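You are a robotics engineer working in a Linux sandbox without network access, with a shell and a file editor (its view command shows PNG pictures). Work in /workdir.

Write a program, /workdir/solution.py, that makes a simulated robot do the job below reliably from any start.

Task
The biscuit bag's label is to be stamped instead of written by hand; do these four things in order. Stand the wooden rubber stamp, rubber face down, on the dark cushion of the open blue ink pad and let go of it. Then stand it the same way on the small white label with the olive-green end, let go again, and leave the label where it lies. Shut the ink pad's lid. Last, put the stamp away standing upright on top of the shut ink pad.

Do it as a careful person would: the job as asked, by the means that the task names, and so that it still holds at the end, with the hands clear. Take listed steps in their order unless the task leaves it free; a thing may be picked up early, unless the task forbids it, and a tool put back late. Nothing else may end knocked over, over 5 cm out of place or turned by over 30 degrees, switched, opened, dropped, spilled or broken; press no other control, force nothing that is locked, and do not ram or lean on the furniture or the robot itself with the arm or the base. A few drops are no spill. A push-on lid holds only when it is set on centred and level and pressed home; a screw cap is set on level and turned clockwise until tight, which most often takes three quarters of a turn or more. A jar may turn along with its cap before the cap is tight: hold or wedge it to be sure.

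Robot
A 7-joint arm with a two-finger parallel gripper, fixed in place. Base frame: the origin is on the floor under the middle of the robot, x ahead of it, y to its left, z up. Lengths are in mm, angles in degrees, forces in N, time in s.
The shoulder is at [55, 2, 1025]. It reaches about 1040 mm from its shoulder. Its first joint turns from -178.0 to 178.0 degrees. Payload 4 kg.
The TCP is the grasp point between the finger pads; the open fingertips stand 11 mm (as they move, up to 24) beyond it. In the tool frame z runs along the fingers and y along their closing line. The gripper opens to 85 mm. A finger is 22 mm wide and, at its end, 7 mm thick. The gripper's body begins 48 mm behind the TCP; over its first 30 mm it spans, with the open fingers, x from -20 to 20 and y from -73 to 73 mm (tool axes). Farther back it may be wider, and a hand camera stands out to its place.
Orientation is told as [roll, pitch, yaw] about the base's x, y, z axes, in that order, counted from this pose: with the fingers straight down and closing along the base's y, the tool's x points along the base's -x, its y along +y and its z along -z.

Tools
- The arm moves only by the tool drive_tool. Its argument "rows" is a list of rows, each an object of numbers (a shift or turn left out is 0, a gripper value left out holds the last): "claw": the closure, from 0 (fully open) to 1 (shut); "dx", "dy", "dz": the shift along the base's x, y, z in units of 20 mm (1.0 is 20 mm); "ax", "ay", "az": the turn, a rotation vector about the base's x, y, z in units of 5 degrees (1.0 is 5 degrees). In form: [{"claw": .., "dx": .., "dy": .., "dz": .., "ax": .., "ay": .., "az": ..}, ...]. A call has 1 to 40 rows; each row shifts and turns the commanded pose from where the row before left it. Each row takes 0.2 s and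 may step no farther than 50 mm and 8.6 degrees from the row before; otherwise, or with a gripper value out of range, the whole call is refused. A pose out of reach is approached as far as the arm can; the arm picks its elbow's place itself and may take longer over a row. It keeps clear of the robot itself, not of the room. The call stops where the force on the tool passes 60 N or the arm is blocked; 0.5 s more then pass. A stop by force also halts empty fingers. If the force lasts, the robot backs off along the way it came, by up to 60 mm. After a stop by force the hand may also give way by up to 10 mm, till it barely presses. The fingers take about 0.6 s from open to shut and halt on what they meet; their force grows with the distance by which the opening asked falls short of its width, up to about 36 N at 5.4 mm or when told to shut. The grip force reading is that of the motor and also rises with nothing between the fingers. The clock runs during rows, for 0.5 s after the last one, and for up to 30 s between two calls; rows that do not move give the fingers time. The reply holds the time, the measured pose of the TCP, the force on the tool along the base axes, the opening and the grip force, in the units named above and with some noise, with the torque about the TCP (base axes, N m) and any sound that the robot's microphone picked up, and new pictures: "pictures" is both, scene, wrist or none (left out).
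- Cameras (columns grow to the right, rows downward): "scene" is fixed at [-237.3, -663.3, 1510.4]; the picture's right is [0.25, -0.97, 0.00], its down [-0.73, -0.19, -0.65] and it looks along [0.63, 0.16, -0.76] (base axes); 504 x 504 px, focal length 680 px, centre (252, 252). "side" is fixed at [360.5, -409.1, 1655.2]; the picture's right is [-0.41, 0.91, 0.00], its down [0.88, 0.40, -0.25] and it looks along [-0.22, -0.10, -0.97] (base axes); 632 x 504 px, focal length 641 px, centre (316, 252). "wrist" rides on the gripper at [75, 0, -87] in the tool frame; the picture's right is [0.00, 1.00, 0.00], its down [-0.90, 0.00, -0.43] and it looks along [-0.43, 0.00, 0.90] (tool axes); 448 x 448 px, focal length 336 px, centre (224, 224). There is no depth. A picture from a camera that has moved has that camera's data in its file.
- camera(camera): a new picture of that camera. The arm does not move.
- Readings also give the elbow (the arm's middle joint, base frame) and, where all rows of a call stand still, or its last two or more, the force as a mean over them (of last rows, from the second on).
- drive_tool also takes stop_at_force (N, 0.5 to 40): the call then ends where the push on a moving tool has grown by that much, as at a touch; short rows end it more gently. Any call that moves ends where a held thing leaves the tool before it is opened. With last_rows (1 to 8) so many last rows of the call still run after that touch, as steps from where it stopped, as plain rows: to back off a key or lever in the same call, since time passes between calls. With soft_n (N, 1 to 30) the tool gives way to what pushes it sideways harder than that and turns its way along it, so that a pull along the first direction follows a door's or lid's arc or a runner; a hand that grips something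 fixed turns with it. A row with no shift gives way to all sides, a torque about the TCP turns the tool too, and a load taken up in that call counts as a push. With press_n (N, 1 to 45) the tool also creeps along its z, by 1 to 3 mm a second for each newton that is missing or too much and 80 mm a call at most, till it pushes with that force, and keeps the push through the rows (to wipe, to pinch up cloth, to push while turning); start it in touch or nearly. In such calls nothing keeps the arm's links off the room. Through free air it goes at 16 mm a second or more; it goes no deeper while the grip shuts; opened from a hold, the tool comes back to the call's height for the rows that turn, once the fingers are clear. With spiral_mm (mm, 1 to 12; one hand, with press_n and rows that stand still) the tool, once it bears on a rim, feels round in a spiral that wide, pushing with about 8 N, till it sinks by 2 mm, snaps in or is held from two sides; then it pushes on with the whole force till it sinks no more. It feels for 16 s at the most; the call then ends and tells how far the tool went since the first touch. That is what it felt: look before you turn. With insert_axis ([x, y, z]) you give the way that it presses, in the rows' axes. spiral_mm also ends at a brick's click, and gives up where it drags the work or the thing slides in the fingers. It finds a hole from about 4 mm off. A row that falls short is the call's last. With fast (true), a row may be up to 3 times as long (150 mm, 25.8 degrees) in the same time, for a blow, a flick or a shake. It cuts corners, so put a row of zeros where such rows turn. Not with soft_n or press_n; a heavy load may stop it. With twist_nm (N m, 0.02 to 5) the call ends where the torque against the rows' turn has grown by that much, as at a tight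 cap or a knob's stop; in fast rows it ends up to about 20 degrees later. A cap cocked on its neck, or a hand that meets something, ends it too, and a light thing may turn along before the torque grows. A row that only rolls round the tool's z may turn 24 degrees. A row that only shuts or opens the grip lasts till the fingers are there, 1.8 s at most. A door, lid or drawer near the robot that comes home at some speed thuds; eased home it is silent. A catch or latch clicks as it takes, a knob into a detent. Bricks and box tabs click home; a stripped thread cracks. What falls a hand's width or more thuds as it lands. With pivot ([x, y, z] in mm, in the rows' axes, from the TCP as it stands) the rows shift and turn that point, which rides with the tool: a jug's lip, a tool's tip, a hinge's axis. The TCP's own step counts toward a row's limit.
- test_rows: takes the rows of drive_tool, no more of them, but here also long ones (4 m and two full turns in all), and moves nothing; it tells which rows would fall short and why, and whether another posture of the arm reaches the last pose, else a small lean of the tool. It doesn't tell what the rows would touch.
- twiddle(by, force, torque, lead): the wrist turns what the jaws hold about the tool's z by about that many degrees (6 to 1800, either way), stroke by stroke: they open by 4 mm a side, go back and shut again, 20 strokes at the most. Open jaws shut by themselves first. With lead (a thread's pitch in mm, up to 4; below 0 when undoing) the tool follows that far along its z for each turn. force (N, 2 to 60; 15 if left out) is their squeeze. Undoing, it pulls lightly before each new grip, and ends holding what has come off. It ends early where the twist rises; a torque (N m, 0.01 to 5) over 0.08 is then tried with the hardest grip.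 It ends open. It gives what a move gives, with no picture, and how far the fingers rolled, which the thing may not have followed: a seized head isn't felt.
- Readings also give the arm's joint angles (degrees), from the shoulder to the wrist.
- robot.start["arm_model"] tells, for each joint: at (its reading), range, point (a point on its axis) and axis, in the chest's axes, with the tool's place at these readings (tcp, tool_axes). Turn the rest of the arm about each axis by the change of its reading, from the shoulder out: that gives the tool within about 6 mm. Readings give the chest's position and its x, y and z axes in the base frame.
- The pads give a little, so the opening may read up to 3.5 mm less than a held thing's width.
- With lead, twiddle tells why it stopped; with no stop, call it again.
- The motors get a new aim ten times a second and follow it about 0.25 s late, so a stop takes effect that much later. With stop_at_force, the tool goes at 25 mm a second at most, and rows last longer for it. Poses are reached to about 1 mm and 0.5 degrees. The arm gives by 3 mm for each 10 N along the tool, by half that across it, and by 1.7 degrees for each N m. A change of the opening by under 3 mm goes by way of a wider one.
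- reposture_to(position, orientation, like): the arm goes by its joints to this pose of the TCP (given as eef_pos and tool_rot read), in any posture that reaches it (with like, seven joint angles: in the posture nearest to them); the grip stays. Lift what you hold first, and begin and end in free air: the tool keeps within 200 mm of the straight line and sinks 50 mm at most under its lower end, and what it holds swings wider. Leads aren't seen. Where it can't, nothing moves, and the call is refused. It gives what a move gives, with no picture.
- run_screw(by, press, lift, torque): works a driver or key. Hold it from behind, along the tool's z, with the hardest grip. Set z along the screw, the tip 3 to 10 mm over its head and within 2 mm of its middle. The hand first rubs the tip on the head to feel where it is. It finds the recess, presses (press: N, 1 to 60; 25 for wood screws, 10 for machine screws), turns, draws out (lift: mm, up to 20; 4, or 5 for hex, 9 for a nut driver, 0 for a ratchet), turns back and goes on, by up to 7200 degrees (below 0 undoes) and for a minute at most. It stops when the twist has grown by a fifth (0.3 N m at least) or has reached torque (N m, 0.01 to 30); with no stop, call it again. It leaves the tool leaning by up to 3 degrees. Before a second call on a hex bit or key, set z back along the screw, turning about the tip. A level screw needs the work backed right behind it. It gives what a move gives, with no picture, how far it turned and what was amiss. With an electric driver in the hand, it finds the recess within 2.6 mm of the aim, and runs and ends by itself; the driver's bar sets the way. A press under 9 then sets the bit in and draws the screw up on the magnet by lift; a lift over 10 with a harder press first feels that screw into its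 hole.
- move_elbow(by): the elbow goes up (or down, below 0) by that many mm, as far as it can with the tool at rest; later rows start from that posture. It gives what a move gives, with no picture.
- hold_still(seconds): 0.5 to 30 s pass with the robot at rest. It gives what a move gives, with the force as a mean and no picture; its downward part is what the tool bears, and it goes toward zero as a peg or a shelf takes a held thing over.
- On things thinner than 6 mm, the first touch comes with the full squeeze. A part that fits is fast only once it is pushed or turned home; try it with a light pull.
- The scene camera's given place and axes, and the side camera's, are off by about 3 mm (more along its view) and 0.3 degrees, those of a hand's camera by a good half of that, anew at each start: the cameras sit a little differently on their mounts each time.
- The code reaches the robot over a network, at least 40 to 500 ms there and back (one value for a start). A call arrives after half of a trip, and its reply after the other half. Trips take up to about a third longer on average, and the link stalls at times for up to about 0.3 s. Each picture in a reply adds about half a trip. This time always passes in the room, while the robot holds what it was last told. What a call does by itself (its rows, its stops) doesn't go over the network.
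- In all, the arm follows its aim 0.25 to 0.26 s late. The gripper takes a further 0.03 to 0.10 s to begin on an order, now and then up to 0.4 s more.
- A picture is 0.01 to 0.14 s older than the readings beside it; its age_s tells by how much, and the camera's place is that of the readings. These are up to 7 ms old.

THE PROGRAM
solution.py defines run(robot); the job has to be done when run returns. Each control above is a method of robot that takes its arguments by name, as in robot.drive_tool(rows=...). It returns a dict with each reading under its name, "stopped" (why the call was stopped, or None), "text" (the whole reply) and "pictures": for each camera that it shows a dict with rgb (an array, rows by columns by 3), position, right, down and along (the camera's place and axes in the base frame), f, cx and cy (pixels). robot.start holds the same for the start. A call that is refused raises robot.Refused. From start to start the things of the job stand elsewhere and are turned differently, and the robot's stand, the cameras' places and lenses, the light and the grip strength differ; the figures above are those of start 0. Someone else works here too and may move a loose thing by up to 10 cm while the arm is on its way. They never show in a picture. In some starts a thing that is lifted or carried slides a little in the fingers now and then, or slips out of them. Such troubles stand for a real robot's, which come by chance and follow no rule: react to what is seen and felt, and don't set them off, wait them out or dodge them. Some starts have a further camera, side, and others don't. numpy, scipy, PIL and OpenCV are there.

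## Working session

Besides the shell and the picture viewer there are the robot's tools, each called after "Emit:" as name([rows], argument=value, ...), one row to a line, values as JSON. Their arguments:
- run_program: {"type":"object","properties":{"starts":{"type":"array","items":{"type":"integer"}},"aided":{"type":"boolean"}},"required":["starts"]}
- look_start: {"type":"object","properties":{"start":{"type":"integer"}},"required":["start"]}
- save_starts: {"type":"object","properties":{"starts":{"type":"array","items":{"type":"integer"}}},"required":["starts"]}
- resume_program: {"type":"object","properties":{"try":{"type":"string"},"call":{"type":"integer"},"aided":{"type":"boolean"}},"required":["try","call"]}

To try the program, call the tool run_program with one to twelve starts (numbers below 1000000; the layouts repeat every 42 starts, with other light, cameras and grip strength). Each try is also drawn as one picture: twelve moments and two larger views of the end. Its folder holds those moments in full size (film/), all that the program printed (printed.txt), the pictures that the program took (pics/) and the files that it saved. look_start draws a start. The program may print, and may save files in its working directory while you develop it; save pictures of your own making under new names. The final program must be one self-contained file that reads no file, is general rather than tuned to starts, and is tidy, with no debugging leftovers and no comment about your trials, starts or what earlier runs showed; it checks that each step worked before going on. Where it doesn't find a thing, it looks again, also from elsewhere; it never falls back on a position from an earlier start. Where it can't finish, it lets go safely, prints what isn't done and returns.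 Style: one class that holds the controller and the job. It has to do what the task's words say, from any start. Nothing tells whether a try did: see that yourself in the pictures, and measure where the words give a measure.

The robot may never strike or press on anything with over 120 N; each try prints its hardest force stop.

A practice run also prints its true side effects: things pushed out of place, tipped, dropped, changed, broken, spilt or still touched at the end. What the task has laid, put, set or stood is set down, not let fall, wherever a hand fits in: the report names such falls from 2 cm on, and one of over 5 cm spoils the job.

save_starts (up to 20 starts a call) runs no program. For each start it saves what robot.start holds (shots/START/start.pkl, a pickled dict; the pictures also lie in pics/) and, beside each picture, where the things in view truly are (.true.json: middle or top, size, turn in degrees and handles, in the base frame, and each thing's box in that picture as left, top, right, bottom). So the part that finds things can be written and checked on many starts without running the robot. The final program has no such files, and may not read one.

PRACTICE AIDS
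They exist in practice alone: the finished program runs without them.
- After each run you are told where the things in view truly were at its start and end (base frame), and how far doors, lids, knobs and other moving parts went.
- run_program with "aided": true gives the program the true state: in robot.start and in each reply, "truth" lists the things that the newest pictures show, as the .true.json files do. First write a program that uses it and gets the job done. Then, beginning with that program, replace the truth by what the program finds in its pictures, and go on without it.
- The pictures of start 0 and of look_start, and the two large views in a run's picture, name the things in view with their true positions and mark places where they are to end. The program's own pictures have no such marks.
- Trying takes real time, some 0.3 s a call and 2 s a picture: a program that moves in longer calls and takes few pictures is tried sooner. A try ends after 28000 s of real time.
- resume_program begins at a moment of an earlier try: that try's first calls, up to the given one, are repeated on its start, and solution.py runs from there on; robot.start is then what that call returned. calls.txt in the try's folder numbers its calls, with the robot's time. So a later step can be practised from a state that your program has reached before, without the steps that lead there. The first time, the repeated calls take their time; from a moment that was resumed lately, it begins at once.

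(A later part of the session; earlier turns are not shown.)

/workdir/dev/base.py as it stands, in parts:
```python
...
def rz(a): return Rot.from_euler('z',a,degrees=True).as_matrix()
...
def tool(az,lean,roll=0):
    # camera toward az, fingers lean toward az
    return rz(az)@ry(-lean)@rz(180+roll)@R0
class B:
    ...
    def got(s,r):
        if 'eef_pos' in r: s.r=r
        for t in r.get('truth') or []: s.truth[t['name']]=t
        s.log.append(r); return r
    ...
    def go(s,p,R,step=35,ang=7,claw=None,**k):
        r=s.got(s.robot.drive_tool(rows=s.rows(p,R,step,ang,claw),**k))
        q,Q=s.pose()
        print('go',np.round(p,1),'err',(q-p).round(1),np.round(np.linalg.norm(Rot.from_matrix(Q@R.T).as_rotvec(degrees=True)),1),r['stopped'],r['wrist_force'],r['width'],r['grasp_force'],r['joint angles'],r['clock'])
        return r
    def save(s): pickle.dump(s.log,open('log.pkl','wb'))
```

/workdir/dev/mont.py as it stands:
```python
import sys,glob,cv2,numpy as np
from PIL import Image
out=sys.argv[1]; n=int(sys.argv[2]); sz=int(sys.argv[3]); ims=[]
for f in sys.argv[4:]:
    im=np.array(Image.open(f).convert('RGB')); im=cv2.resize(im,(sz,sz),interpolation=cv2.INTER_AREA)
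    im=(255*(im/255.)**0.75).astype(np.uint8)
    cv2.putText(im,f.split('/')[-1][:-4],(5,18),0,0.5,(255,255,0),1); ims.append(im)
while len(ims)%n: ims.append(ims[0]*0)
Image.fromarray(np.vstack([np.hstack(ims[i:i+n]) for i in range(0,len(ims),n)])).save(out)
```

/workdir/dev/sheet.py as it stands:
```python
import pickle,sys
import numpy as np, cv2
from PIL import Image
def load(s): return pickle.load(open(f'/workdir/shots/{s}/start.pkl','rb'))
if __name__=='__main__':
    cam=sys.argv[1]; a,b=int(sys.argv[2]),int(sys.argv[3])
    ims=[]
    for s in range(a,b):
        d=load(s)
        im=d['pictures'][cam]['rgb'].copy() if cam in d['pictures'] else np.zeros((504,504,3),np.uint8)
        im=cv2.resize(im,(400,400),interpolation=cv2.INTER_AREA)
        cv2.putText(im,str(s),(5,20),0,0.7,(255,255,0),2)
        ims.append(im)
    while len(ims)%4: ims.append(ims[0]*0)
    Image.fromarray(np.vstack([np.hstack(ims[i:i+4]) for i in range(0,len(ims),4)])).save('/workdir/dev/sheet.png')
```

View /workdir/dev/a.png

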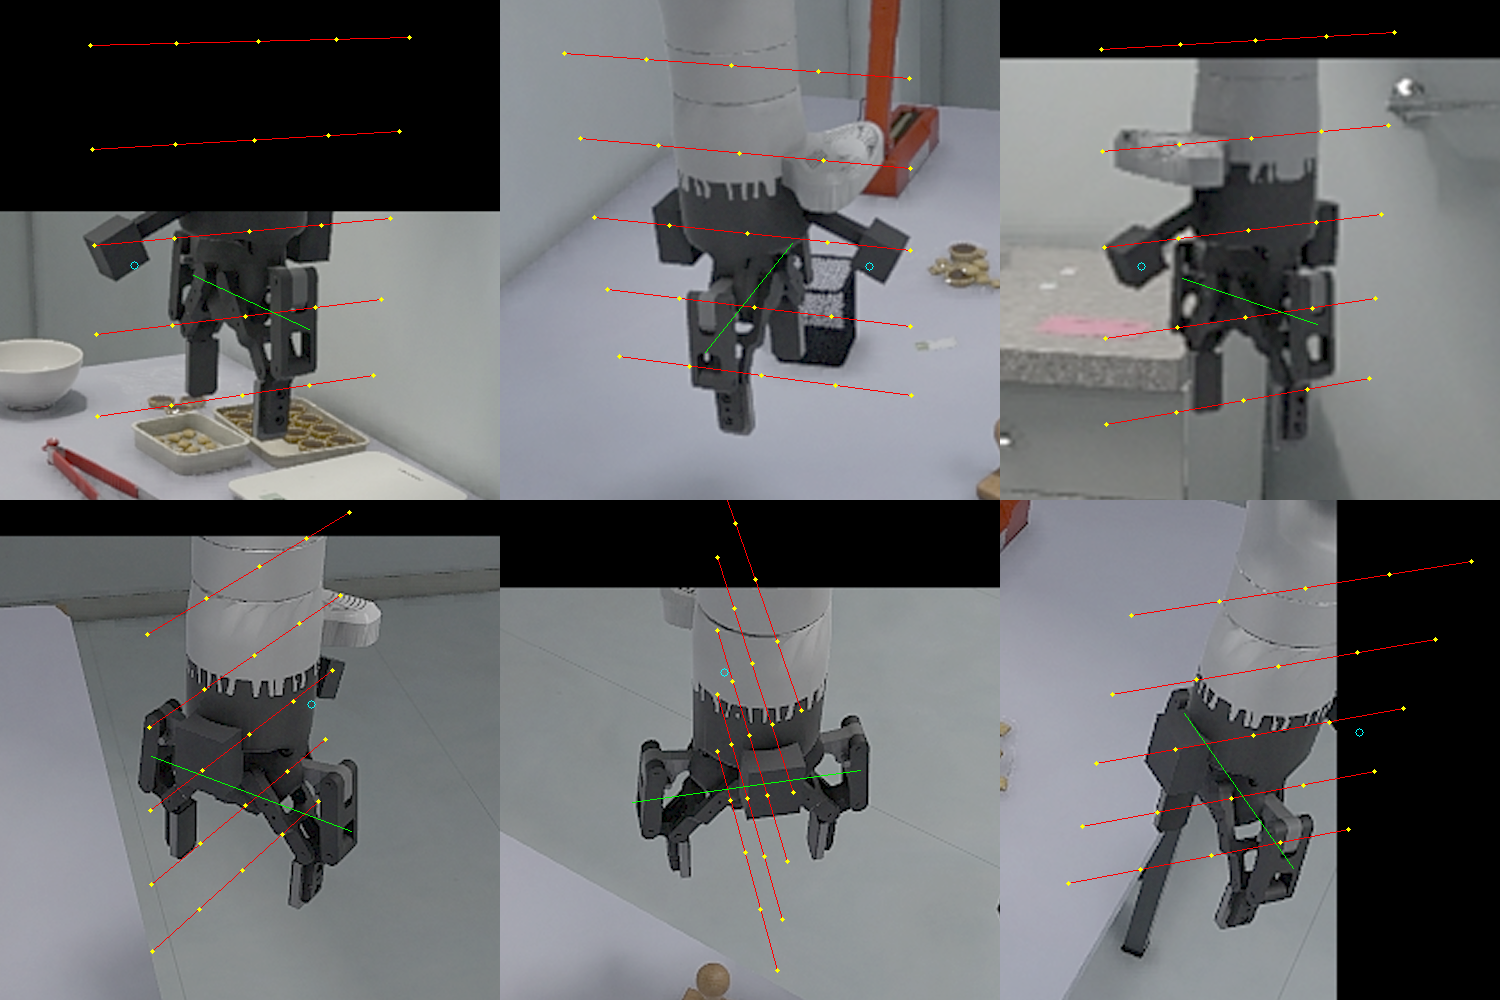

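View /workdir/dev/b.png

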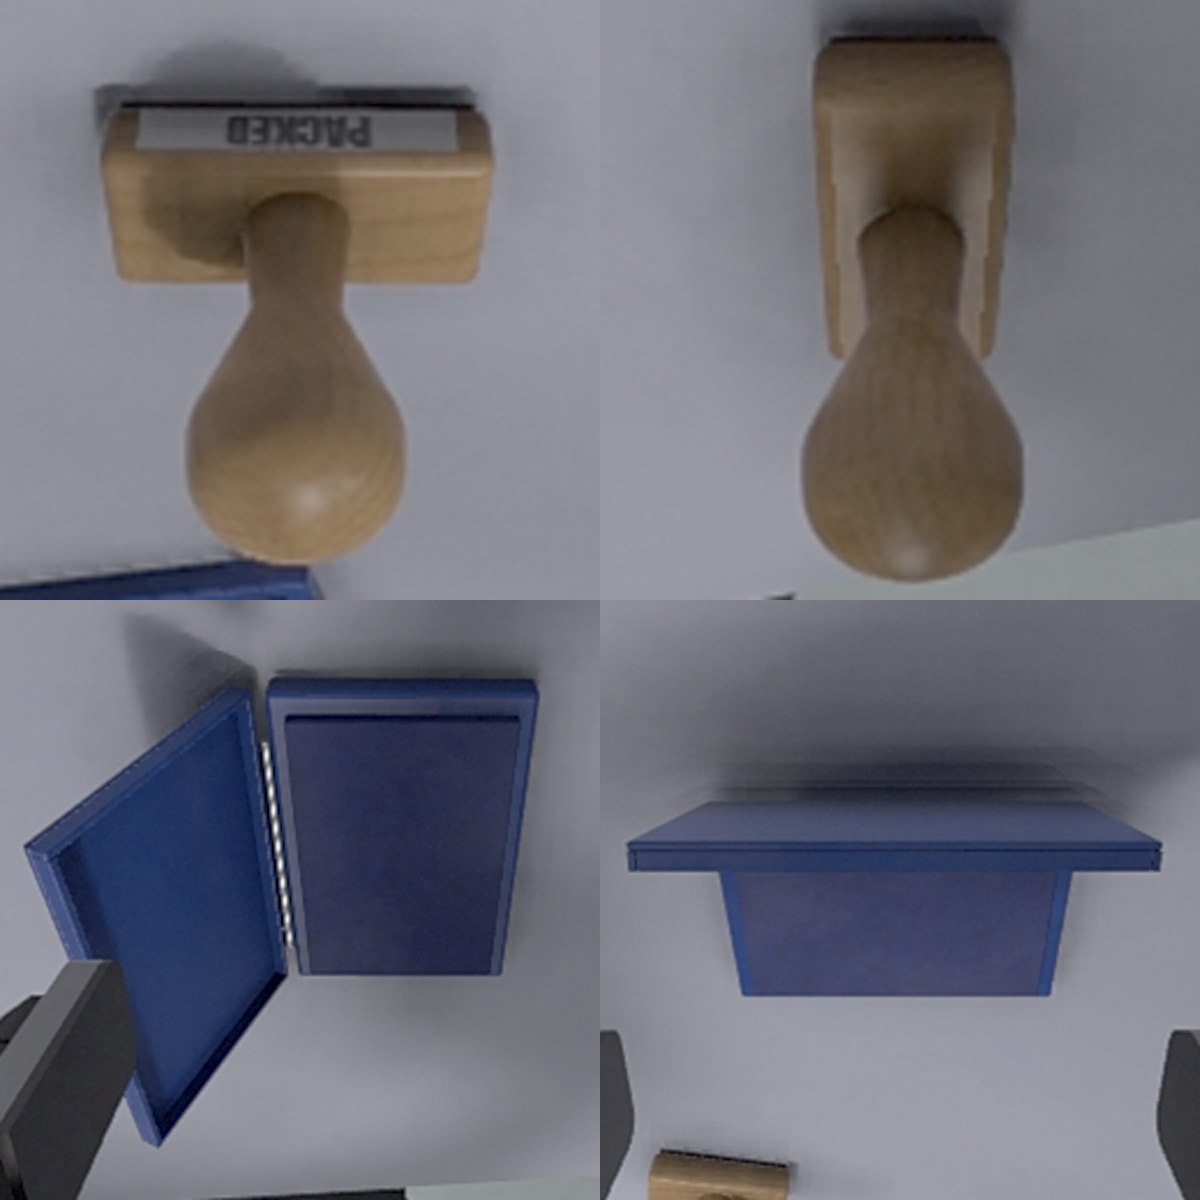

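```bash
cd /workdir; cat dev/base.py > solution.py; cat >> solution.py <<'E'
def run(robot):
    b=B(robot); T=b.truth
    st=np.array(T['rubber stamp']['centre']); pad=np.array(T['ink pad']['centre']); lab=np.array(T['sticky label']['centre'])
    py=T['ink pad']['yaw']; sy=T['rubber stamp']['yaw']
    def show(r,n=''):
        b.got(r); print(n,r['stopped'],r['eef_pos'],r['tool_rot'],r['wrist_force'],r['moment'],r['width'],r['grasp_force'],r['clock'],r.get('sound'))
    def tr():
        print('   ',[(n,T[n]['centre'],T[n].get('yaw'),T[n].get('tilt'),T[n].get('now')) for n in ('rubber stamp','ink pad','ink pad lid','sticky label')])
    R=tool(sy-90,0)
    b.go([st[0],st[1],950],R)
    show(robot.drive_tool(rows=[{}]*2),'still')
    show(robot.drive_tool(rows=[{}]*2),'still')
    show(robot.drive_tool(rows=[{'dz':-1}]*2),'dz-40')
    show(robot.drive_tool(rows=[{'dx':0.1}]),'dx2')
    show(robot.drive_tool(rows=[{'dx':-0.1}]),'dx-2')
    b.go([st[0],st[1],815],R,step=15,claw=0.3,pictures='wrist')
    show(robot.drive_tool(rows=[{'claw':1}],pictures='wrist'),'grip'); tr()
    show(robot.hold_still(seconds=1),'hold')
    b.go([st[0],st[1],900],R,step=15,pictures='wrist'); tr()
    show(robot.hold_still(seconds=1),'hold')
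    R=tool(py-90,0)
    b.go([pad[0],pad[1],900],R,step=20,pictures='both'); tr()
    b.go([pad[0],pad[1],840],R,step=20,pictures='wrist'); tr()
    b.go([pad[0],pad[1],820],R,step=2,stop_at_force=4,pictures='wrist'); tr()
    print(b.r['text'])
    show(robot.hold_still(seconds=1),'hold')
    show(robot.drive_tool(rows=[{'claw':0.3}],pictures='wrist'),'open'); tr()
    b.go([pad[0],pad[1],880],R,step=20,pictures='wrist'); tr()
    b.go([pad[0],pad[1],829],R,step=20)
    show(robot.drive_tool(rows=[{'claw':1}],pictures='wrist'),'grip'); tr()
    b.go([pad[0],pad[1],900],R,step=15)
    b.go([st[0],st[1],900],R,step=20)
    b.go([st[0],st[1],825],R,step=20)
    b.go([st[0],st[1],805],R,step=2,stop_at_force=4,pictures='wrist'); tr()
    show(robot.drive_tool(rows=[{'claw':0.3}],pictures='wrist'),'open'); tr()
    b.go([st[0],st[1],900],R,step=20)
    # lid
    n=rz(py)@[0,1,0]; piv=pad+36.5*n; piv[2]=758
    R=tool(py-90,0)
    tip=np.array([0,0,24.])
    b.go(piv+n*60+[0,0,140],R,claw=1)
    b.go(piv+n*60+[0,0,55]+tip,R,step=15,pictures='both'); tr()
    for y,z in [(40,55),(30,55),(20,55),(10,55),(0,55),(-10,55),(-20,52),(-30,46),(-38,38),(-45,28),(-50,18),(-52,12)]:
        b.go(piv+n*y+[0,0,z]+tip,R,step=4,pictures='scene' if y!=-10 else 'both',stop_at_force=10); tr()
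    b.go(piv-n*52+[0,0,0]+tip,R,step=2,pictures='both',stop_at_force=8); tr(); print(b.r['text'])
    b.go(piv-n*52+[0,0,120]+tip,R,step=20,pictures='both',claw=0); tr()
    b.save()
E
```

```text
(no output)
```

Emit:
run_program(starts=[4], aided=true)

```text
start 4: the program crashed; ended at 42 s after 23 calls; force stops 0; side effects: none; picture: runs/005_start4/film.png
truly, at the start (base frame, mm): rubber stamp middle [62.0, -466.0, 789.0], turned -65.0 degrees; ink pad middle [238.0, -432.0, 757.0], turned -52.0 degrees; sticky label middle [15.0, -644.0, 752.0], turned 21.0 degrees; ink pad lid middle [283.0, -396.0, 788.0], turned to 115.1 degrees (shut 0.0, open 180.0); tongs middle [584.0, -265.0, 765.0], turned -129.0 degrees; pillow biscuit middle [695.0, -312.0, 759.0], turned -20.0 degrees; pillow biscuit middle [711.0, -330.0, 759.0], turned -52.0 degrees; pillow biscuit middle [713.0, -295.0, 759.0], turned -72.0 degrees; kitchen scale middle [654.0, -513.0, 759.0], turned -131.0 degrees; pillow biscuit middle [729.0, -309.0, 759.0], turned -10.0 degrees; pillow biscuit middle [729.0, -272.0, 759.0], turned -46.0 degrees; pillow biscuit middle [735.0, -348.0, 759.0], turned -85.0 degrees; pillow biscuit dish middle [739.0, -300.0, 764.0], turned -130.0 degrees; pillow biscuit middle [746.0, -292.0, 759.0], turned -13.0 degrees; pillow biscuit middle [748.0, -326.0, 759.0], turned 30.0 degrees; pillow biscuit middle [745.0, -256.0, 759.0], turned -15.0 degrees
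truly, at the end (base frame, mm): rubber stamp middle [38.0, -427.0, 789.0], turned -76.0 degrees; ink pad middle [238.0, -432.0, 757.0], turned -52.0 degrees; sticky label middle [15.0, -644.0, 752.0], turned 21.0 degrees; ink pad lid middle [283.0, -396.0, 788.0], turned to 115.2 degrees (shut 0.0, open 180.0); backing paper middle [15.0, -644.0, 750.0], turned 21.0 degrees; blue marker pen middle [103.0, -741.0, 822.0], turned -102.0 degrees; mesh pen holder middle [64.0, -742.0, 796.0], turned -131.0 degrees
truly, parts that move: ink pad lid turns from 0 (shut) to 180 (open) degrees: 115.1 at the start, 115.1 to 115.2 on the way, 115.2 at the end
 None
open None [238.4, -432.1, 830.8] [0.0, 0.0, 37.8] [-0.2, 0.1, 0.0] [0.06, -0.02, -0.02] 59.2 0.0 31.3 None
    [('rubber stamp', [238.0, -433.0, 803.0], -58.0, 0, None), ('ink pad', [238.0, -432.0, 757.0], -52.0, 0, None), ('ink pad lid', [283.0, -396.0, 788.0], None, None, 115.2), ('sticky label', [15.0, -644.0, 752.0], 21.0, 0, None)]
go [ 238. -432.  880.] err [-0.4  0.  -0.6] 0.5 None [-0.9, -0.2, 0.9] 59.2 0.0 [-65.6, 31.3, 3.4, 97.2, -2.3, 51.2, -71.8] 33.0
    [('rubber stamp', [238.0, -433.0, 803.0], -58.0, 0, None), ('ink pad', [238.0, -432.0, 757.0], -52.0, 0, None), ('ink pad lid', [283.0, -396.0, 788.0], None, None, 115.2), ('sticky label', [15.0, -644.0, 752.0], 21.0, 0, None)]
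go [ 238. -432.  829.] err [ 0.1 -0.7 -0.2] 0.3 None [-0.5, -0.8, -0.6] 59.2 0.0 [-65.3, 36.4, 3.8, 99.4, -3.2, 44.6, -71.5] 34.6
grip None [237.8, -432.5, 829.0] [0.2, -0.1, 37.8] [0.3, -0.2, -0.2] [0.0, 0.01, 0.01] 30.6 21.1 35.9 None
    [('rubber stamp', [238.0, -432.0, 803.0], -58.0, 0, None), ('ink pad', [238.0, -432.0, 757.0], -52.0, 0, None), ('ink pad lid', [283.0, -396.0, 788.0], None, None, 115.2), ('sticky label', [15.0, -644.0, 752.0], 21.0, 0, None)]
go [ 238. -432.  900.] err [0.  0.4 0.9] 0.2 None [-0.6, 0.3, -0.9] 30.6 21.1 [-65.6, 29.8, 3.1, 95.1, -1.8, 55.2, -72.4] 37.9
go [  62. -466.  900.] err [-0.6 -0.4  0. ] 0.2 None [-0.2, -0.3, -0.7] 0.0 15.9 [-86.9, 29.7, 4.6, 95.4, -2.9, 55.1, -49.2] 40.6
go [  62. -466.  825.] err [-0.2 -0.4 74.7] 0.2 stopped in row 1: the held thing left the tool; the commanded pose is now the measured one [0.1, -0.7, -1.0] 0.0 16.5 [-86.6, 29.8, 4.9, 95.4, -2.9, 55.0, -49.2] 41.6
Traceback (most recent call last):
  File "solution.py", line 65, in run
    b.go([st[0],st[1],805],R,step=2,stop_at_force=4,pictures='wrist'); tr()
    ~~~~^^^^^^^^^^^^^^^^^^^^^^^^^^^^^^^^^^^^^^^^^^^^^^^^^^^^^^^^^^^^^
  File "solution.py", line 27, in go
    r=s.got(s.robot.drive_tool(rows=s.rows(p,R,step,ang,claw),**k))
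            ~~~~~~~~~~~~~~~~~~^^^^^^^^^^^^^^^^^^^^^^^^^^^^^^^^^^^^
Refused: the rows must be a list of 1 to 40 entries
```

```bash
cd /workdir; sed -e "s/('ink pad', .*//" runs/005_start4/printed.txt | cut -c1-200 | head -36; python3 dev/mont.py dev/a.png 4 330 $(ls runs/005_start4/pics/*.png | grep -v 000_ | head -8)
```

```text
go [  62. -466.  950.] err [-0.1 -0.2  0.8] 0.2 None [-0.7, -0.8, 0.5] 85.0 0.0 [-84.5, 26.2, 8.2, 90.8, -4.2, 63.3, -61.1] 3.7
still None [62.2, -466.1, 949.7] [0.0, -0.2, 25.1] [0.2, 0.0, 0.4] [0.02, 0.0, 0.0] 85.0 0.0 5.7 None
still None [62.2, -466.1, 949.8] [0.0, -0.2, 25.1] [0.7, 0.4, 0.6] [-0.02, 0.01, 0.0] 85.0 0.0 7.0 None
dz-40 None [62.7, -465.3, 909.4] [0.1, -0.2, 25.1] [0.4, 0.9, -0.2] [-0.03, 0.05, 0.03] 85.0 0.1 8.3 None
dx2 None [65.0, -465.6, 910.0] [0.0, -0.2, 25.1] [-0.5, -0.5, 0.8] [-0.03, -0.05, 0.02] 85.0 0.0 9.3 None
dx-2 None [62.5, -465.9, 910.1] [0.0, -0.2, 25.1] [-1.2, -0.5, -0.5] [0.0, 0.0, 0.0] 85.0 0.0 10.4 None
go [  62. -466.  815.] err [-0.3 -0.9  1.4] 0.3 None [0.1, -0.3, 0.0] 60.1 0.1 [-85.1, 37.4, 7.0, 100.6, -5.9, 42.3, -59.8] 12.7
grip None [62.2, -466.5, 816.8] [0.0, 0.3, 25.1] [0.3, 0.7, 0.8] [0.0, -0.03, -0.03] 31.4 21.0 14.3 None
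    [('rubber stamp', [62.0, -467.0, 789.0], -65.0, 0, None), 
hold None [62.3, -466.5, 816.8] [0.0, 0.3, 25.1] [0.5, 0.9, 0.2] [-0.01, -0.02, -0.01] 31.4 21.1 16.4 None
go [  62. -466.  900.] err [ 0.   1.2 -2.5] 0.4 None [0.3, 0.7, -2.2] 31.4 20.7 [-85.3, 29.8, 7.0, 95.9, -4.4, 54.7, -61.5] 18.4
    [('rubber stamp', [62.0, -465.0, 870.0], -66.0, 0, None), 
hold None [62.2, -465.0, 897.1] [0.0, -0.2, 24.6] [-0.6, -0.5, 0.4] [0.0, 0.01, 0.0] 31.4 20.4 20.5 None
go [ 238. -432.  900.] err [-0.7  0.4  1.1] 0.3 None [-0.2, -0.2, -1.3] 31.4 20.5 [-66.4, 29.7, 2.0, 95.2, -1.1, 55.2, -72.9] 23.1
    [('rubber stamp', [237.0, -432.0, 873.0], -52.0, 0, None), 
go [ 238. -432.  840.] err [ 0.3 -1.5  0.5] 0.2 None [-0.4, 0.1, -0.2] 31.4 20.3 [-66.1, 35.2, 2.6, 98.8, -2.1, 46.1, -72.5] 25.2
    [('rubber stamp', [238.0, -433.0, 813.0], -58.0, 0, None), 
go [ 238. -432.  820.] err [ 0.4 -0.6 10.9] 0.2 stopped in row 8: the force on the tool changed by as much as was asked; the commanded pose now lies on the row's line, as far along as the tool got [0.
    [('rubber stamp', [238.0, -433.0, 803.0], -58.0, 0, None), 
clock: 27.8
eef_pos: [238.4, -432.6, 830.9]
tool_rot: [0.0, 0.0, 37.8]
wrist_force: [0.6, 0.1, 0.4]
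moment: [-0.03, -0.02, 0.02]
width: 31.4
grasp_force: 20.8
joint angles: [-65.9, 36.1, 2.8, 99.5, -2.3, 44.5, -72.4]
elbow: [155.2, -228.4, 1363.6]
joints allow a turn about the tool's z of: [150.0, -300.0]
chest position: [-0.0, -0.2, 1024.9]
chest axes: [[1.0, 0.0, 0.0], [0.0, 1.0, 0.0], [0.0, 0.0, 1.0]]
stopped in row 8: the force on the tool changed by as much as was asked; the commanded pose now lies on the row's line, as far along as the tool got
hold None [238.4, -432.5, 830.9] [0.0, 0.0, 37.8] [0.5, 0.3, 0.8] [0.01, 0.01, -0.02] 31.4 21.2 29.9 None
open None [238.4, -432.1, 830.8] [0.0, 0.0, 37.8] [-0.2, 0.1, 0.0] [0.06, -0.02, -0.02] 59.2 0.0 31.3 None
    [('rubber stamp', [238.0, -433.0, 803.0], -58.0, 0, None), 
go [ 238. -432.  880.] err [-0.4  0.  -0.6] 0.5 None [-0.9, -0.2, 0.9] 59.2 0.0 [-65.6, 31.3, 3.4, 97.2, -2.3, 51.2, -71.8] 33.0
```

View /workdir/dev/a.png

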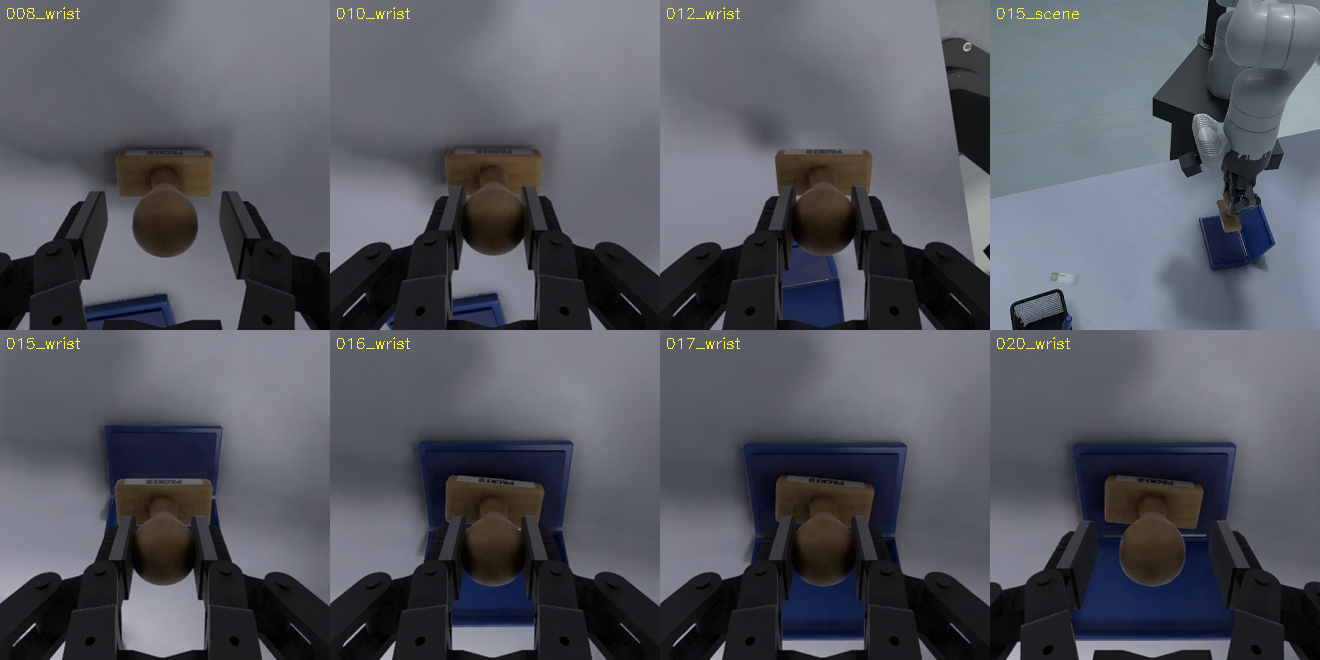

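View /workdir/runs/005_start4/film.png

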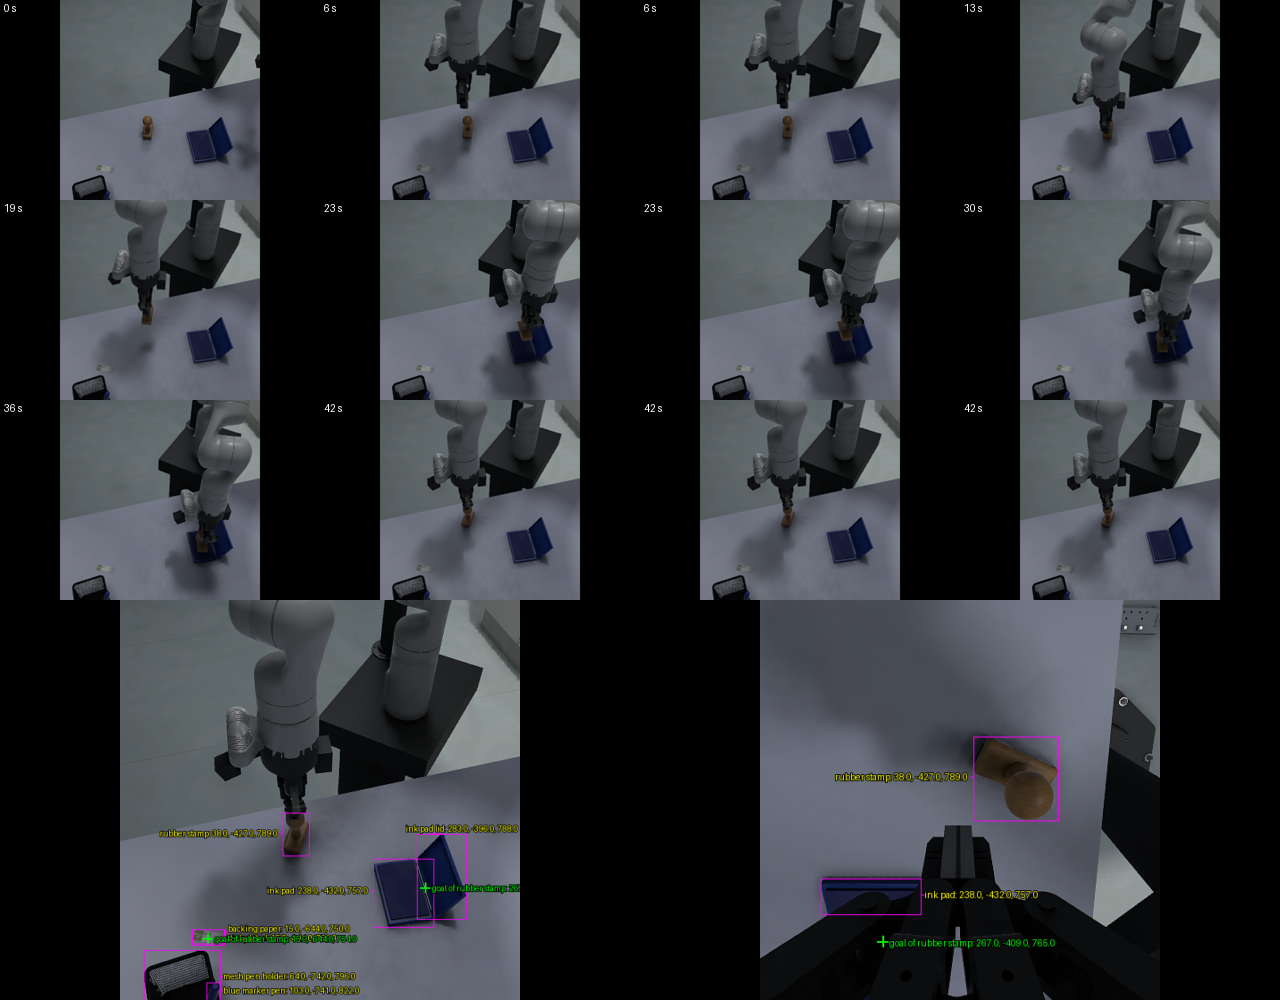

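```bash
cd /workdir; cat dev/base.py > solution.py; cat >> solution.py <<'E'
def run(robot):
    b=B(robot); T=b.truth
    pad=np.array(T['ink pad']['centre']); py=T['ink pad']['yaw']
    n=rz(py)@[0,1,0]; piv=pad+36.5*n; piv[2]=758
    def tr():
        print('   ',T['ink pad']['centre'],T['ink pad']['yaw'],T['ink pad']['tilt'],T['ink pad lid']['centre'],T['ink pad lid']['now'],[l for l in b.r['text'].split('\n') if 'sound' in l or 'heard' in l or 'thud' in l or 'click' in l])
    R=tool(py-90,0)
    tip=np.array([0,0,24.])
    b.go(piv+n*60+[0,0,160],R,claw=1)
    b.go(piv+n*60+[0,0,55]+tip,R,step=15,pictures='both'); tr()
    for y,z in [(40,55),(30,55),(20,55),(10,55),(0,55),(-10,55),(-20,52),(-30,46),(-38,38),(-45,28),(-50,18),(-52,12)]:
        b.go(piv+n*y+[0,0,z]+tip,R,step=4,pictures='scene' if y!=-10 else 'both',stop_at_force=10); tr()
    b.go(piv-n*52+[0,0,0]+tip,R,step=2,pictures='both',stop_at_force=8); tr(); print(b.r['text'])
    b.go(piv-n*52+[0,0,120]+tip,R,step=20,pictures='both',claw=0); tr()
    b.go(piv-n*52+[0,0,120]+tip,tool(py,20),step=20,pictures='both',claw=0); tr()
    b.save()
E
```

```text
(no output)
```

Emit:
run_program(starts=[4], aided=true)

```text
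start 4: the program ran to its end; ended at 34 s after 17 calls; force stops 0; side effects: none; picture: runs/006_start4/film.png
truly, at the start (base frame, mm): rubber stamp middle [62.0, -466.0, 789.0], turned -65.0 degrees; ink pad middle [238.0, -432.0, 757.0], turned -52.0 degrees; sticky label middle [15.0, -644.0, 752.0], turned 21.0 degrees; ink pad lid middle [283.0, -396.0, 788.0], turned to 115.1 degrees (shut 0.0, open 180.0); tongs middle [584.0, -265.0, 765.0], turned -129.0 degrees; pillow biscuit middle [695.0, -312.0, 759.0], turned -20.0 degrees; pillow biscuit middle [711.0, -330.0, 759.0], turned -52.0 degrees; pillow biscuit middle [713.0, -295.0, 759.0], turned -72.0 degrees; kitchen scale middle [654.0, -513.0, 759.0], turned -131.0 degrees; pillow biscuit middle [729.0, -309.0, 759.0], turned -10.0 degrees; pillow biscuit middle [729.0, -272.0, 759.0], turned -46.0 degrees; pillow biscuit middle [735.0, -348.0, 759.0], turned -85.0 degrees; pillow biscuit dish middle [739.0, -300.0, 764.0], turned -130.0 degrees; pillow biscuit middle [746.0, -292.0, 759.0], turned -13.0 degrees; pillow biscuit middle [748.0, -326.0, 759.0], turned 30.0 degrees; pillow biscuit middle [745.0, -256.0, 759.0], turned -15.0 degrees
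truly, at the end (base frame, mm): rubber stamp middle [62.0, -466.0, 789.0], turned -65.0 degrees; ink pad middle [237.0, -432.0, 757.0], turned -52.0 degrees; sticky label middle [15.0, -644.0, 752.0], turned 21.0 degrees; ink pad lid middle [237.0, -432.0, 765.0], turned to -0.0 degrees (shut 0.0, open 180.0); blue marker pen middle [103.0, -741.0, 822.0], turned -102.0 degrees; backing paper middle [15.0, -644.0, 750.0], turned 21.0 degrees; mesh pen holder middle [64.0, -742.0, 796.0], turned -131.0 degrees
truly, parts that move: ink pad lid turns from 0 (shut) to 180 (open) degrees: 115.1 at the start, -0 to 115.1 on the way, -0 at the end
1.  -421.8  834. ] err [-1.2 -0.3  0.3] 0.2 None [-0.4, 0.4, 0.0] 0.0 17.2 [-66.7, 35.2, -1.1, 100.6, 0.9, 44.1, -77.0] 16.4
    [237.0, -432.0, 757.0] -52.0 0 [252.0, -421.0, 791.0] 51.5 []
go [ 243.1 -428.   828. ] err [-0.5  0.3 -0.7] 0.3 None [0.0, -0.9, 0.0] 0.0 16.4 [-67.8, 36.2, -1.1, 100.3, 0.9, 43.5, -75.4] 18.1
    [237.0, -432.0, 757.0] -52.0 0 [247.0, -425.0, 787.0] 40.6 []
go [ 236.8 -432.9  820. ] err [ 0.5 -0.5  0.5] 0.5 None [-0.2, -0.8, 0.3] 0.0 17.5 [-69.4, 37.5, -2.3, 99.4, 2.1, 43.6, -76.2] 19.7
    [237.0, -432.0, 757.0] -52.0 0 [244.0, -427.0, 783.0] 31.1 []
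go [ 231.3 -437.2  810. ] err [ 0.4 -0.7  1.4] 0.1 None [0.0, -0.5, -0.6] 0.0 17.1 [-70.2, 38.3, -2.3, 100.0, 2.1, 41.6, -75.2] 21.5
    [237.0, -432.0, 757.0] -52.0 0 [241.0, -430.0, 777.0] 20.5 []
go [ 227.4 -440.3  800. ] err [-0.5  0.2 -0.2] 0.1 None [-0.5, -0.4, 0.0] 0.0 17.2 [-70.8, 39.5, -2.1, 100.4, 2.1, 40.0, -74.5] 23.4
    [237.0, -432.0, 757.0] -52.0 0 [238.0, -432.0, 770.0] 8.7 []
go [ 225.8 -441.5  794. ] err [ 0.4  0.8 -0.5] 0.4 None [0.6, 0.0, -0.2] 0.0 17.0 [-70.9, 40.3, -2.1, 100.5, 2.1, 39.2, -74.0] 24.9
    [237.0, -432.0, 757.0] -52.0 0 [237.0, -432.0, 766.0] 2.3 []
go [ 225.8 -441.5  782. ] err [-0.8 -0.2  8.3] 0.1 stopped in row 5: the force on the tool changed by as much as was asked; the commanded pose now lies on the row's line, as far along as the tool got [0.7, 1.0, 1.2] 0.0 10.9 [-70.8, 40.7, -1.8, 100.4, 1.9, 39.0, -74.1] 27.1
    [237.0, -433.0, 757.0] -52.0 0 [237.0, -433.0, 765.0] -0.0 ['heard: thud']
clock: 27.1
eef_pos: [225.0, -441.7, 790.3]
tool_rot: [0.0, 0.0, 37.9]
wrist_force: [0.7, 1.0, 1.2]
moment: [-0.01, 0.03, 0.03]
width: 0.0
grasp_force: 10.9
joint angles: [-70.8, 40.7, -1.8, 100.4, 1.9, 39.0, -74.1]
elbow: [147.7, -261.6, 1344.3]
joints allow a turn about the tool's z of: [160.0, -300.0]
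chest position: [-0.0, -0.2, 1024.9]
chest axes: [[1.0, 0.0, 0.0], [0.0, 1.0, 0.0], [0.0, 0.0, 1.0]]
heard: thud
stopped in row 5: the force on the tool changed by as much as was asked; the commanded pose now lies on the row's line, as far along as the tool got
go [ 225.8 -441.5  902. ] err [ 0.7  0.4 -0.9] 0.2 None [-1.0, -0.4, -0.7] 85.2 0.0 [-70.0, 30.2, -0.9, 94.4, 0.5, 55.3, -73.1] 29.5
    [237.0, -432.0, 757.0] -52.0 0 [237.0, -432.0, 765.0] -0.0 []
go [ 225.8 -441.5  902. ] err [-0.9  0.5  1.5] 0.4 None [0.8, 0.4, -0.2] 85.2 0.1 [-98.3, 24.5, -31.8, 113.6, 14.5, 26.6, 7.4] 33.5
    [237.0, -432.0, 757.0] -52.0 0 [237.0, -432.0, 765.0] -0.0 []
```

```bash
cd /workdir; d=$(ls -d runs/* | tail -1); sed -E 's/\[[-0-9., ]{40,}\]//' $d/printed.txt | cut -c1-170 | head -60; python3 dev/mont.py dev/a.png 4 330 $(ls $d/pics/*.png | grep -v 000_ | tail -12)
```

```text
go [ 314.  -372.6  918. ] err [ 0.1 -0.1  0.2] 0.4 None [-0.6, -0.9, 0.6] 0.0 16.5  2.0
go [ 314.  -372.6  837. ] err [-1.3 -0.4  0. ] 0.4 None [-0.6, 0.3, 0.8] 0.0 17.2  4.0
    [238.0, -432.0, 757.0] -52.0 0 [283.0, -396.0, 788.0] 115.1 []
go [ 298.3 -384.9  837. ] err [ 1.   0.3 -0.7] 0.3 None [0.6, 0.3, -0.4] 0.0 16.8  6.3
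    [237.0, -432.0, 757.0] -52.0 0 [280.0, -399.0, 791.0] 108.9 []
go [ 290.4 -391.1  837. ] err [ 0.4 -1.3  1. ] 0.3 None [-0.5, -0.5, 0.8] 0.0 17.0  7.9
    [237.0, -432.0, 757.0] -52.0 0 [275.0, -403.0, 793.0] 99.3 []
go [ 282.5 -397.2  837. ] err [-0.7  0.4 -0.3] 0.2 None [-0.1, 0.1, 0.0] 0.0 17.0  9.6
    [237.0, -432.0, 757.0] -52.0 0 [272.0, -406.0, 794.0] 91.3 []
go [ 274.6 -403.4  837. ] err [ 0.3  0.2 -0.2] 0.4 None [-0.6, -0.4, -0.2] 0.0 17.1  11.2
    [237.0, -432.0, 757.0] -52.0 0 [267.0, -409.0, 795.0] 82.1 []
go [ 266.8 -409.5  837. ] err [-0.1  0.2 -0.1] 0.4 None [-0.5, 0.4, 0.8] 0.0 17.1  12.9
    [237.0, -432.0, 757.0] -52.0 0 [262.0, -413.0, 795.0] 71.7 []
go [ 258.9 -415.7  837. ] err [1.4 0.6 0.2] 0.4 None [1.0, -0.2, -0.5] 0.0 16.9  14.5
    [237.0, -432.0, 757.0] -52.0 0 [258.0, -417.0, 794.0] 63.5 []
go [ 251.  -421.8  834. ] err [-1.2 -0.3  0.3] 0.2 None [-0.4, 0.4, 0.0] 0.0 17.2  16.4
    [237.0, -432.0, 757.0] -52.0 0 [252.0, -421.0, 791.0] 51.5 []
go [ 243.1 -428.   828. ] err [-0.5  0.3 -0.7] 0.3 None [0.0, -0.9, 0.0] 0.0 16.4  18.1
    [237.0, -432.0, 757.0] -52.0 0 [247.0, -425.0, 787.0] 40.6 []
go [ 236.8 -432.9  820. ] err [ 0.5 -0.5  0.5] 0.5 None [-0.2, -0.8, 0.3] 0.0 17.5  19.7
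    [237.0, -432.0, 757.0] -52.0 0 [244.0, -427.0, 783.0] 31.1 []
go [ 231.3 -437.2  810. ] err [ 0.4 -0.7  1.4] 0.1 None [0.0, -0.5, -0.6] 0.0 17.1  21.5
    [237.0, -432.0, 757.0] -52.0 0 [241.0, -430.0, 777.0] 20.5 []
go [ 227.4 -440.3  800. ] err [-0.5  0.2 -0.2] 0.1 None [-0.5, -0.4, 0.0] 0.0 17.2  23.4
    [237.0, -432.0, 757.0] -52.0 0 [238.0, -432.0, 770.0] 8.7 []
go [ 225.8 -441.5  794. ] err [ 0.4  0.8 -0.5] 0.4 None [0.6, 0.0, -0.2] 0.0 17.0  24.9
    [237.0, -432.0, 757.0] -52.0 0 [237.0, -432.0, 766.0] 2.3 []
go [ 225.8 -441.5  782. ] err [-0.8 -0.2  8.3] 0.1 stopped in row 5: the force on the tool changed by as much as was asked; the commanded pose now lies on the row's line,
    [237.0, -433.0, 757.0] -52.0 0 [237.0, -433.0, 765.0] -0.0 ['heard: thud']
clock: 27.1
eef_pos: [225.0, -441.7, 790.3]
tool_rot: [0.0, 0.0, 37.9]
wrist_force: [0.7, 1.0, 1.2]
moment: [-0.01, 0.03, 0.03]
width: 0.0
grasp_force: 10.9
joint angles: 
elbow: [147.7, -261.6, 1344.3]
joints allow a turn about the tool's z of: [160.0, -300.0]
chest position: [-0.0, -0.2, 1024.9]
chest axes: [[1.0, 0.0, 0.0], [0.0, 1.0, 0.0], [0.0, 0.0, 1.0]]
heard: thud
stopped in row 5: the force on the tool changed by as much as was asked; the commanded pose now lies on the row's line, as far along as the tool got
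go [ 225.8 -441.5  902. ] err [ 0.7  0.4 -0.9] 0.2 None [-1.0, -0.4, -0.7] 85.2 0.0  29.5
    [237.0, -432.0, 757.0] -52.0 0 [237.0, -432.0, 765.0] -0.0 []
go [ 225.8 -441.5  902. ] err [-0.9  0.5  1.5] 0.4 None [0.8, 0.4, -0.2] 85.2 0.1  33.5
    [237.0, -432.0, 757.0] -52.0 0 [237.0, -432.0, 765.0] -0.0 []
```

View /workdir/dev/a.png

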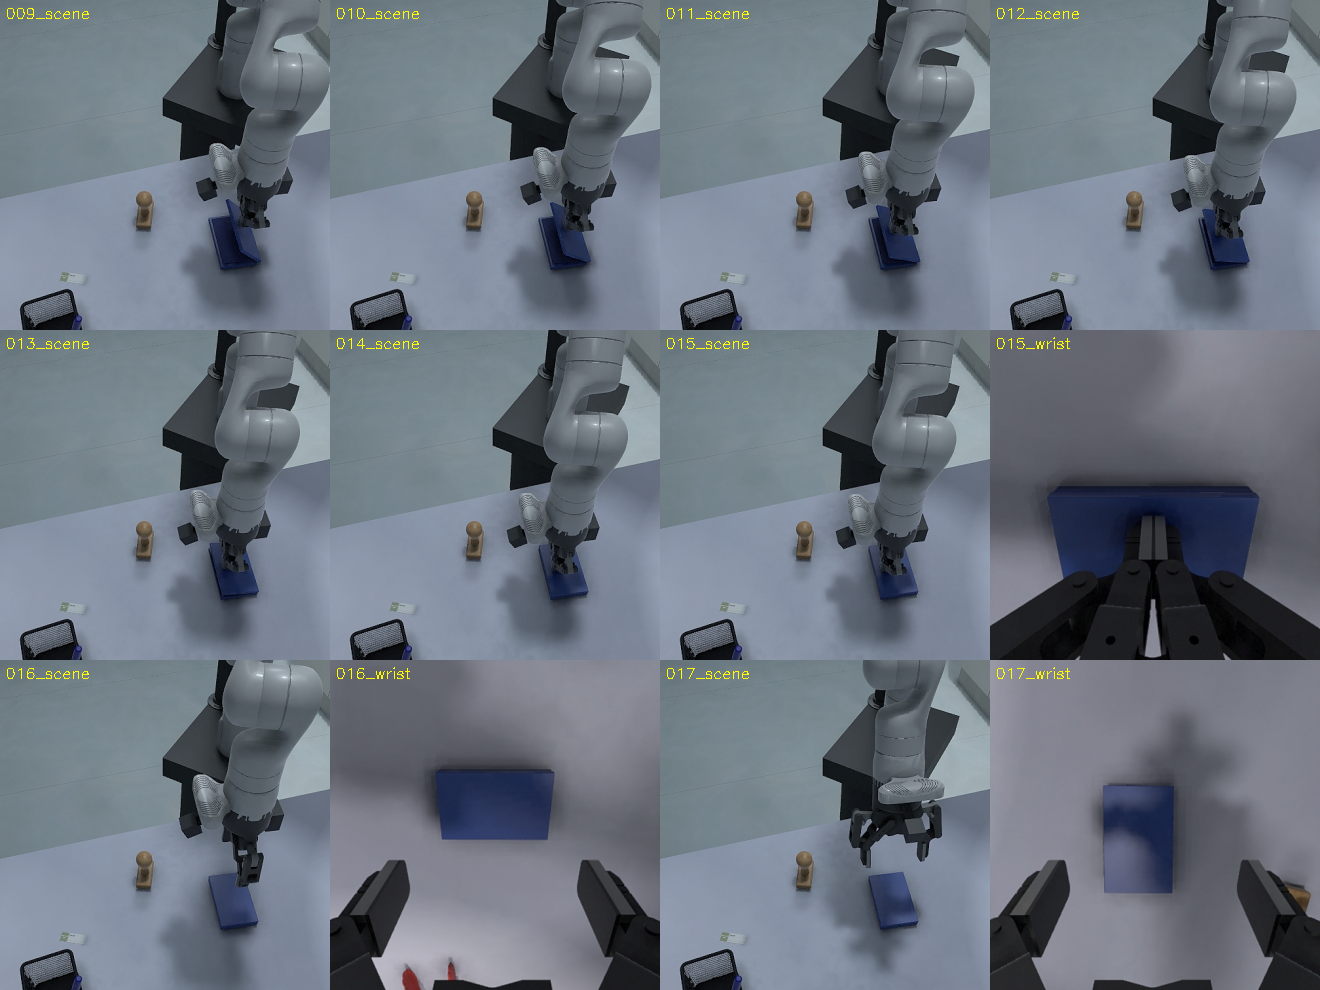

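```bash
cd /workdir; python3 -c "
from PIL import Image
im=Image.open('runs/006_start4/film.png'); im.crop((100,600,1200,1000)).save('dev/a.png')"
cat > dev/stats.py <<'E'
import sys,json
sys.path.insert(0,'/workdir/dev')
from sheet import *
from scipy.spatial.transform import Rotation as Rot
out={k:[] for k in ['knob','block','cushion','olive','white','table','holder']}
hs=set()
for s in range(42):
    d=load(s)
    for cam,p in d['pictures'].items():
        im=cv2.GaussianBlur(p['rgb'].astype(np.float32),(0,0),0.7)+4
        L=np.log(im); v=im.mean(2); ok=v>np.percentile(v,50)
        ref=np.median((L-L[...,1:2])[ok],axis=0); top=np.percentile(v,75)
        def at(x):
            q=np.array(x)-p['position']; z=q@p['along']
            u=int(p['cx']+p['f']*(q@p['right'])/z); w=int(p['cy']+p['f']*(q@p['down'])/z)
            if 0<=u<im.shape[1] and 0<=w<im.shape[0]:
                c=L[w,u]-L[w,u,1]-ref; return [c[0],c[2],c[2]-c[0],v[w,u]/top,s]
        for t in json.load(open(f'/workdir/shots/{s}/pics/000_{cam}.true.json'))['things']:
            if t['name']=='mesh pen holder': hs.add((s,tuple(t['centre'][:2]),t['yaw']))
            if 'box' not in t or 'yaw' not in t: continue
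            c=np.array(t['centre']); e=Rot.from_euler('z',t['yaw'],degrees=True).as_matrix()
            for n,k,o in [('rubber stamp','knob',[0,0,22]),('rubber stamp','block',[24,0,-20]),('ink pad','cushion',[0,-15,7]),('sticky label','olive',[-16,5,-2]),('sticky label','white',[8,0,-2]),('sticky label','table',[0,25,-2]),('mesh pen holder','holder',[0,0,-20])]:
                if t['name']==n:
                    r=at(c+e@o)
                    if r: out[k].append(r)
np.set_printoptions(precision=2,suppress=True,linewidth=150)
for k,a in out.items():
    a=np.array(a); print(k,len(a))
    for i,n in enumerate(['r-g','b-g','b-r','val']): print('   ',n,np.percentile(a[:,i],[1,5,25,50,75,95,99]))
print(sorted(hs))
E
python3 dev/stats.py
```

```text
knob 103
    r-g [0.21 0.23 0.26 0.28 0.3  0.32 0.33]
    b-g [-0.53 -0.52 -0.5  -0.45 -0.4  -0.34 -0.31]
    b-r [-0.85 -0.83 -0.8  -0.73 -0.66 -0.58 -0.52]
    val [0.35 0.45 0.58 0.66 0.74 0.87 0.92]
block 107
    r-g [0.14 0.22 0.27 0.3  0.31 0.33 0.35]
    b-g [-0.59 -0.56 -0.53 -0.47 -0.4  -0.27 -0.15]
    b-r [-0.91 -0.89 -0.84 -0.77 -0.68 -0.49 -0.3 ]
    val [0.25 0.35 0.43 0.61 0.66 0.74 0.85]
cushion 111
    r-g [-0.17 -0.11 -0.09 -0.07 -0.07 -0.05 -0.03]
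    b-g [-0.06  0.47  0.5   0.51  0.53  0.58  0.64]
    b-r [0.02 0.53 0.57 0.59 0.61 0.67 0.76]
    val [0.14 0.2  0.3  0.33 0.36 0.39 0.4 ]
olive 92
    r-g [-0.04 -0.04 -0.02 -0.02 -0.01  0.01  0.02]
    b-g [-0.32 -0.29 -0.26 -0.24 -0.18 -0.04 -0.03]
    b-r [-0.28 -0.27 -0.25 -0.22 -0.16 -0.04 -0.02]
    val [0.13 0.58 0.77 0.83 0.91 1.07 1.12]
white 92
    r-g [-0.    0.    0.01  0.01  0.02  0.03  0.03]
    b-g [-0.11 -0.11 -0.1  -0.09 -0.08 -0.07 -0.04]
    b-r [-0.14 -0.13 -0.11 -0.11 -0.1  -0.08 -0.06]
    val [0.87 0.98 1.15 1.19 1.24 1.31 1.35]
table 92
    r-g [-0.13 -0.01 -0.    0.    0.01  0.02  0.03]
    b-g [-0.02 -0.02 -0.01 -0.    0.    0.02  0.13]
    b-r [-0.04 -0.03 -0.02 -0.01  0.    0.02  0.18]
    val [0.35 0.78 1.02 1.05 1.07 1.13 1.15]
holder 30
    r-g [-0.14 -0.1  -0.03 -0.    0.02  0.05  0.07]
    b-g [-0.09 -0.08 -0.01  0.    0.03  0.39  0.62]
    b-r [-0.08 -0.07 -0.04  0.01  0.06  0.38  0.6 ]
    val [0.06 0.07 0.09 0.11 0.12 0.2  0.26]
[(2, (151.0, -725.0), -131.0), (6, (115.0, -762.0), -131.0), (7, (570.0, -580.0), -86.0), (10, (620.0, -546.0), -86.0), (18, (570.0, -575.0), -86.0), (22, (129.0, -748.0), -131.0), (23, (144.0, -803.0), -131.0), (25, (85.0, -792.0), -131.0), (26, (570.0, -606.0), -86.0), (36, (154.0, -793.0), -131.0), (37, (570.0, -430.0), -86.0), (38, (69.0, -737.0), -131.0), (39, (118.0, -759.0), -131.0), (40, (157.0, -649.0), -131.0), (41, (111.0, -766.0), -131.0)]
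```

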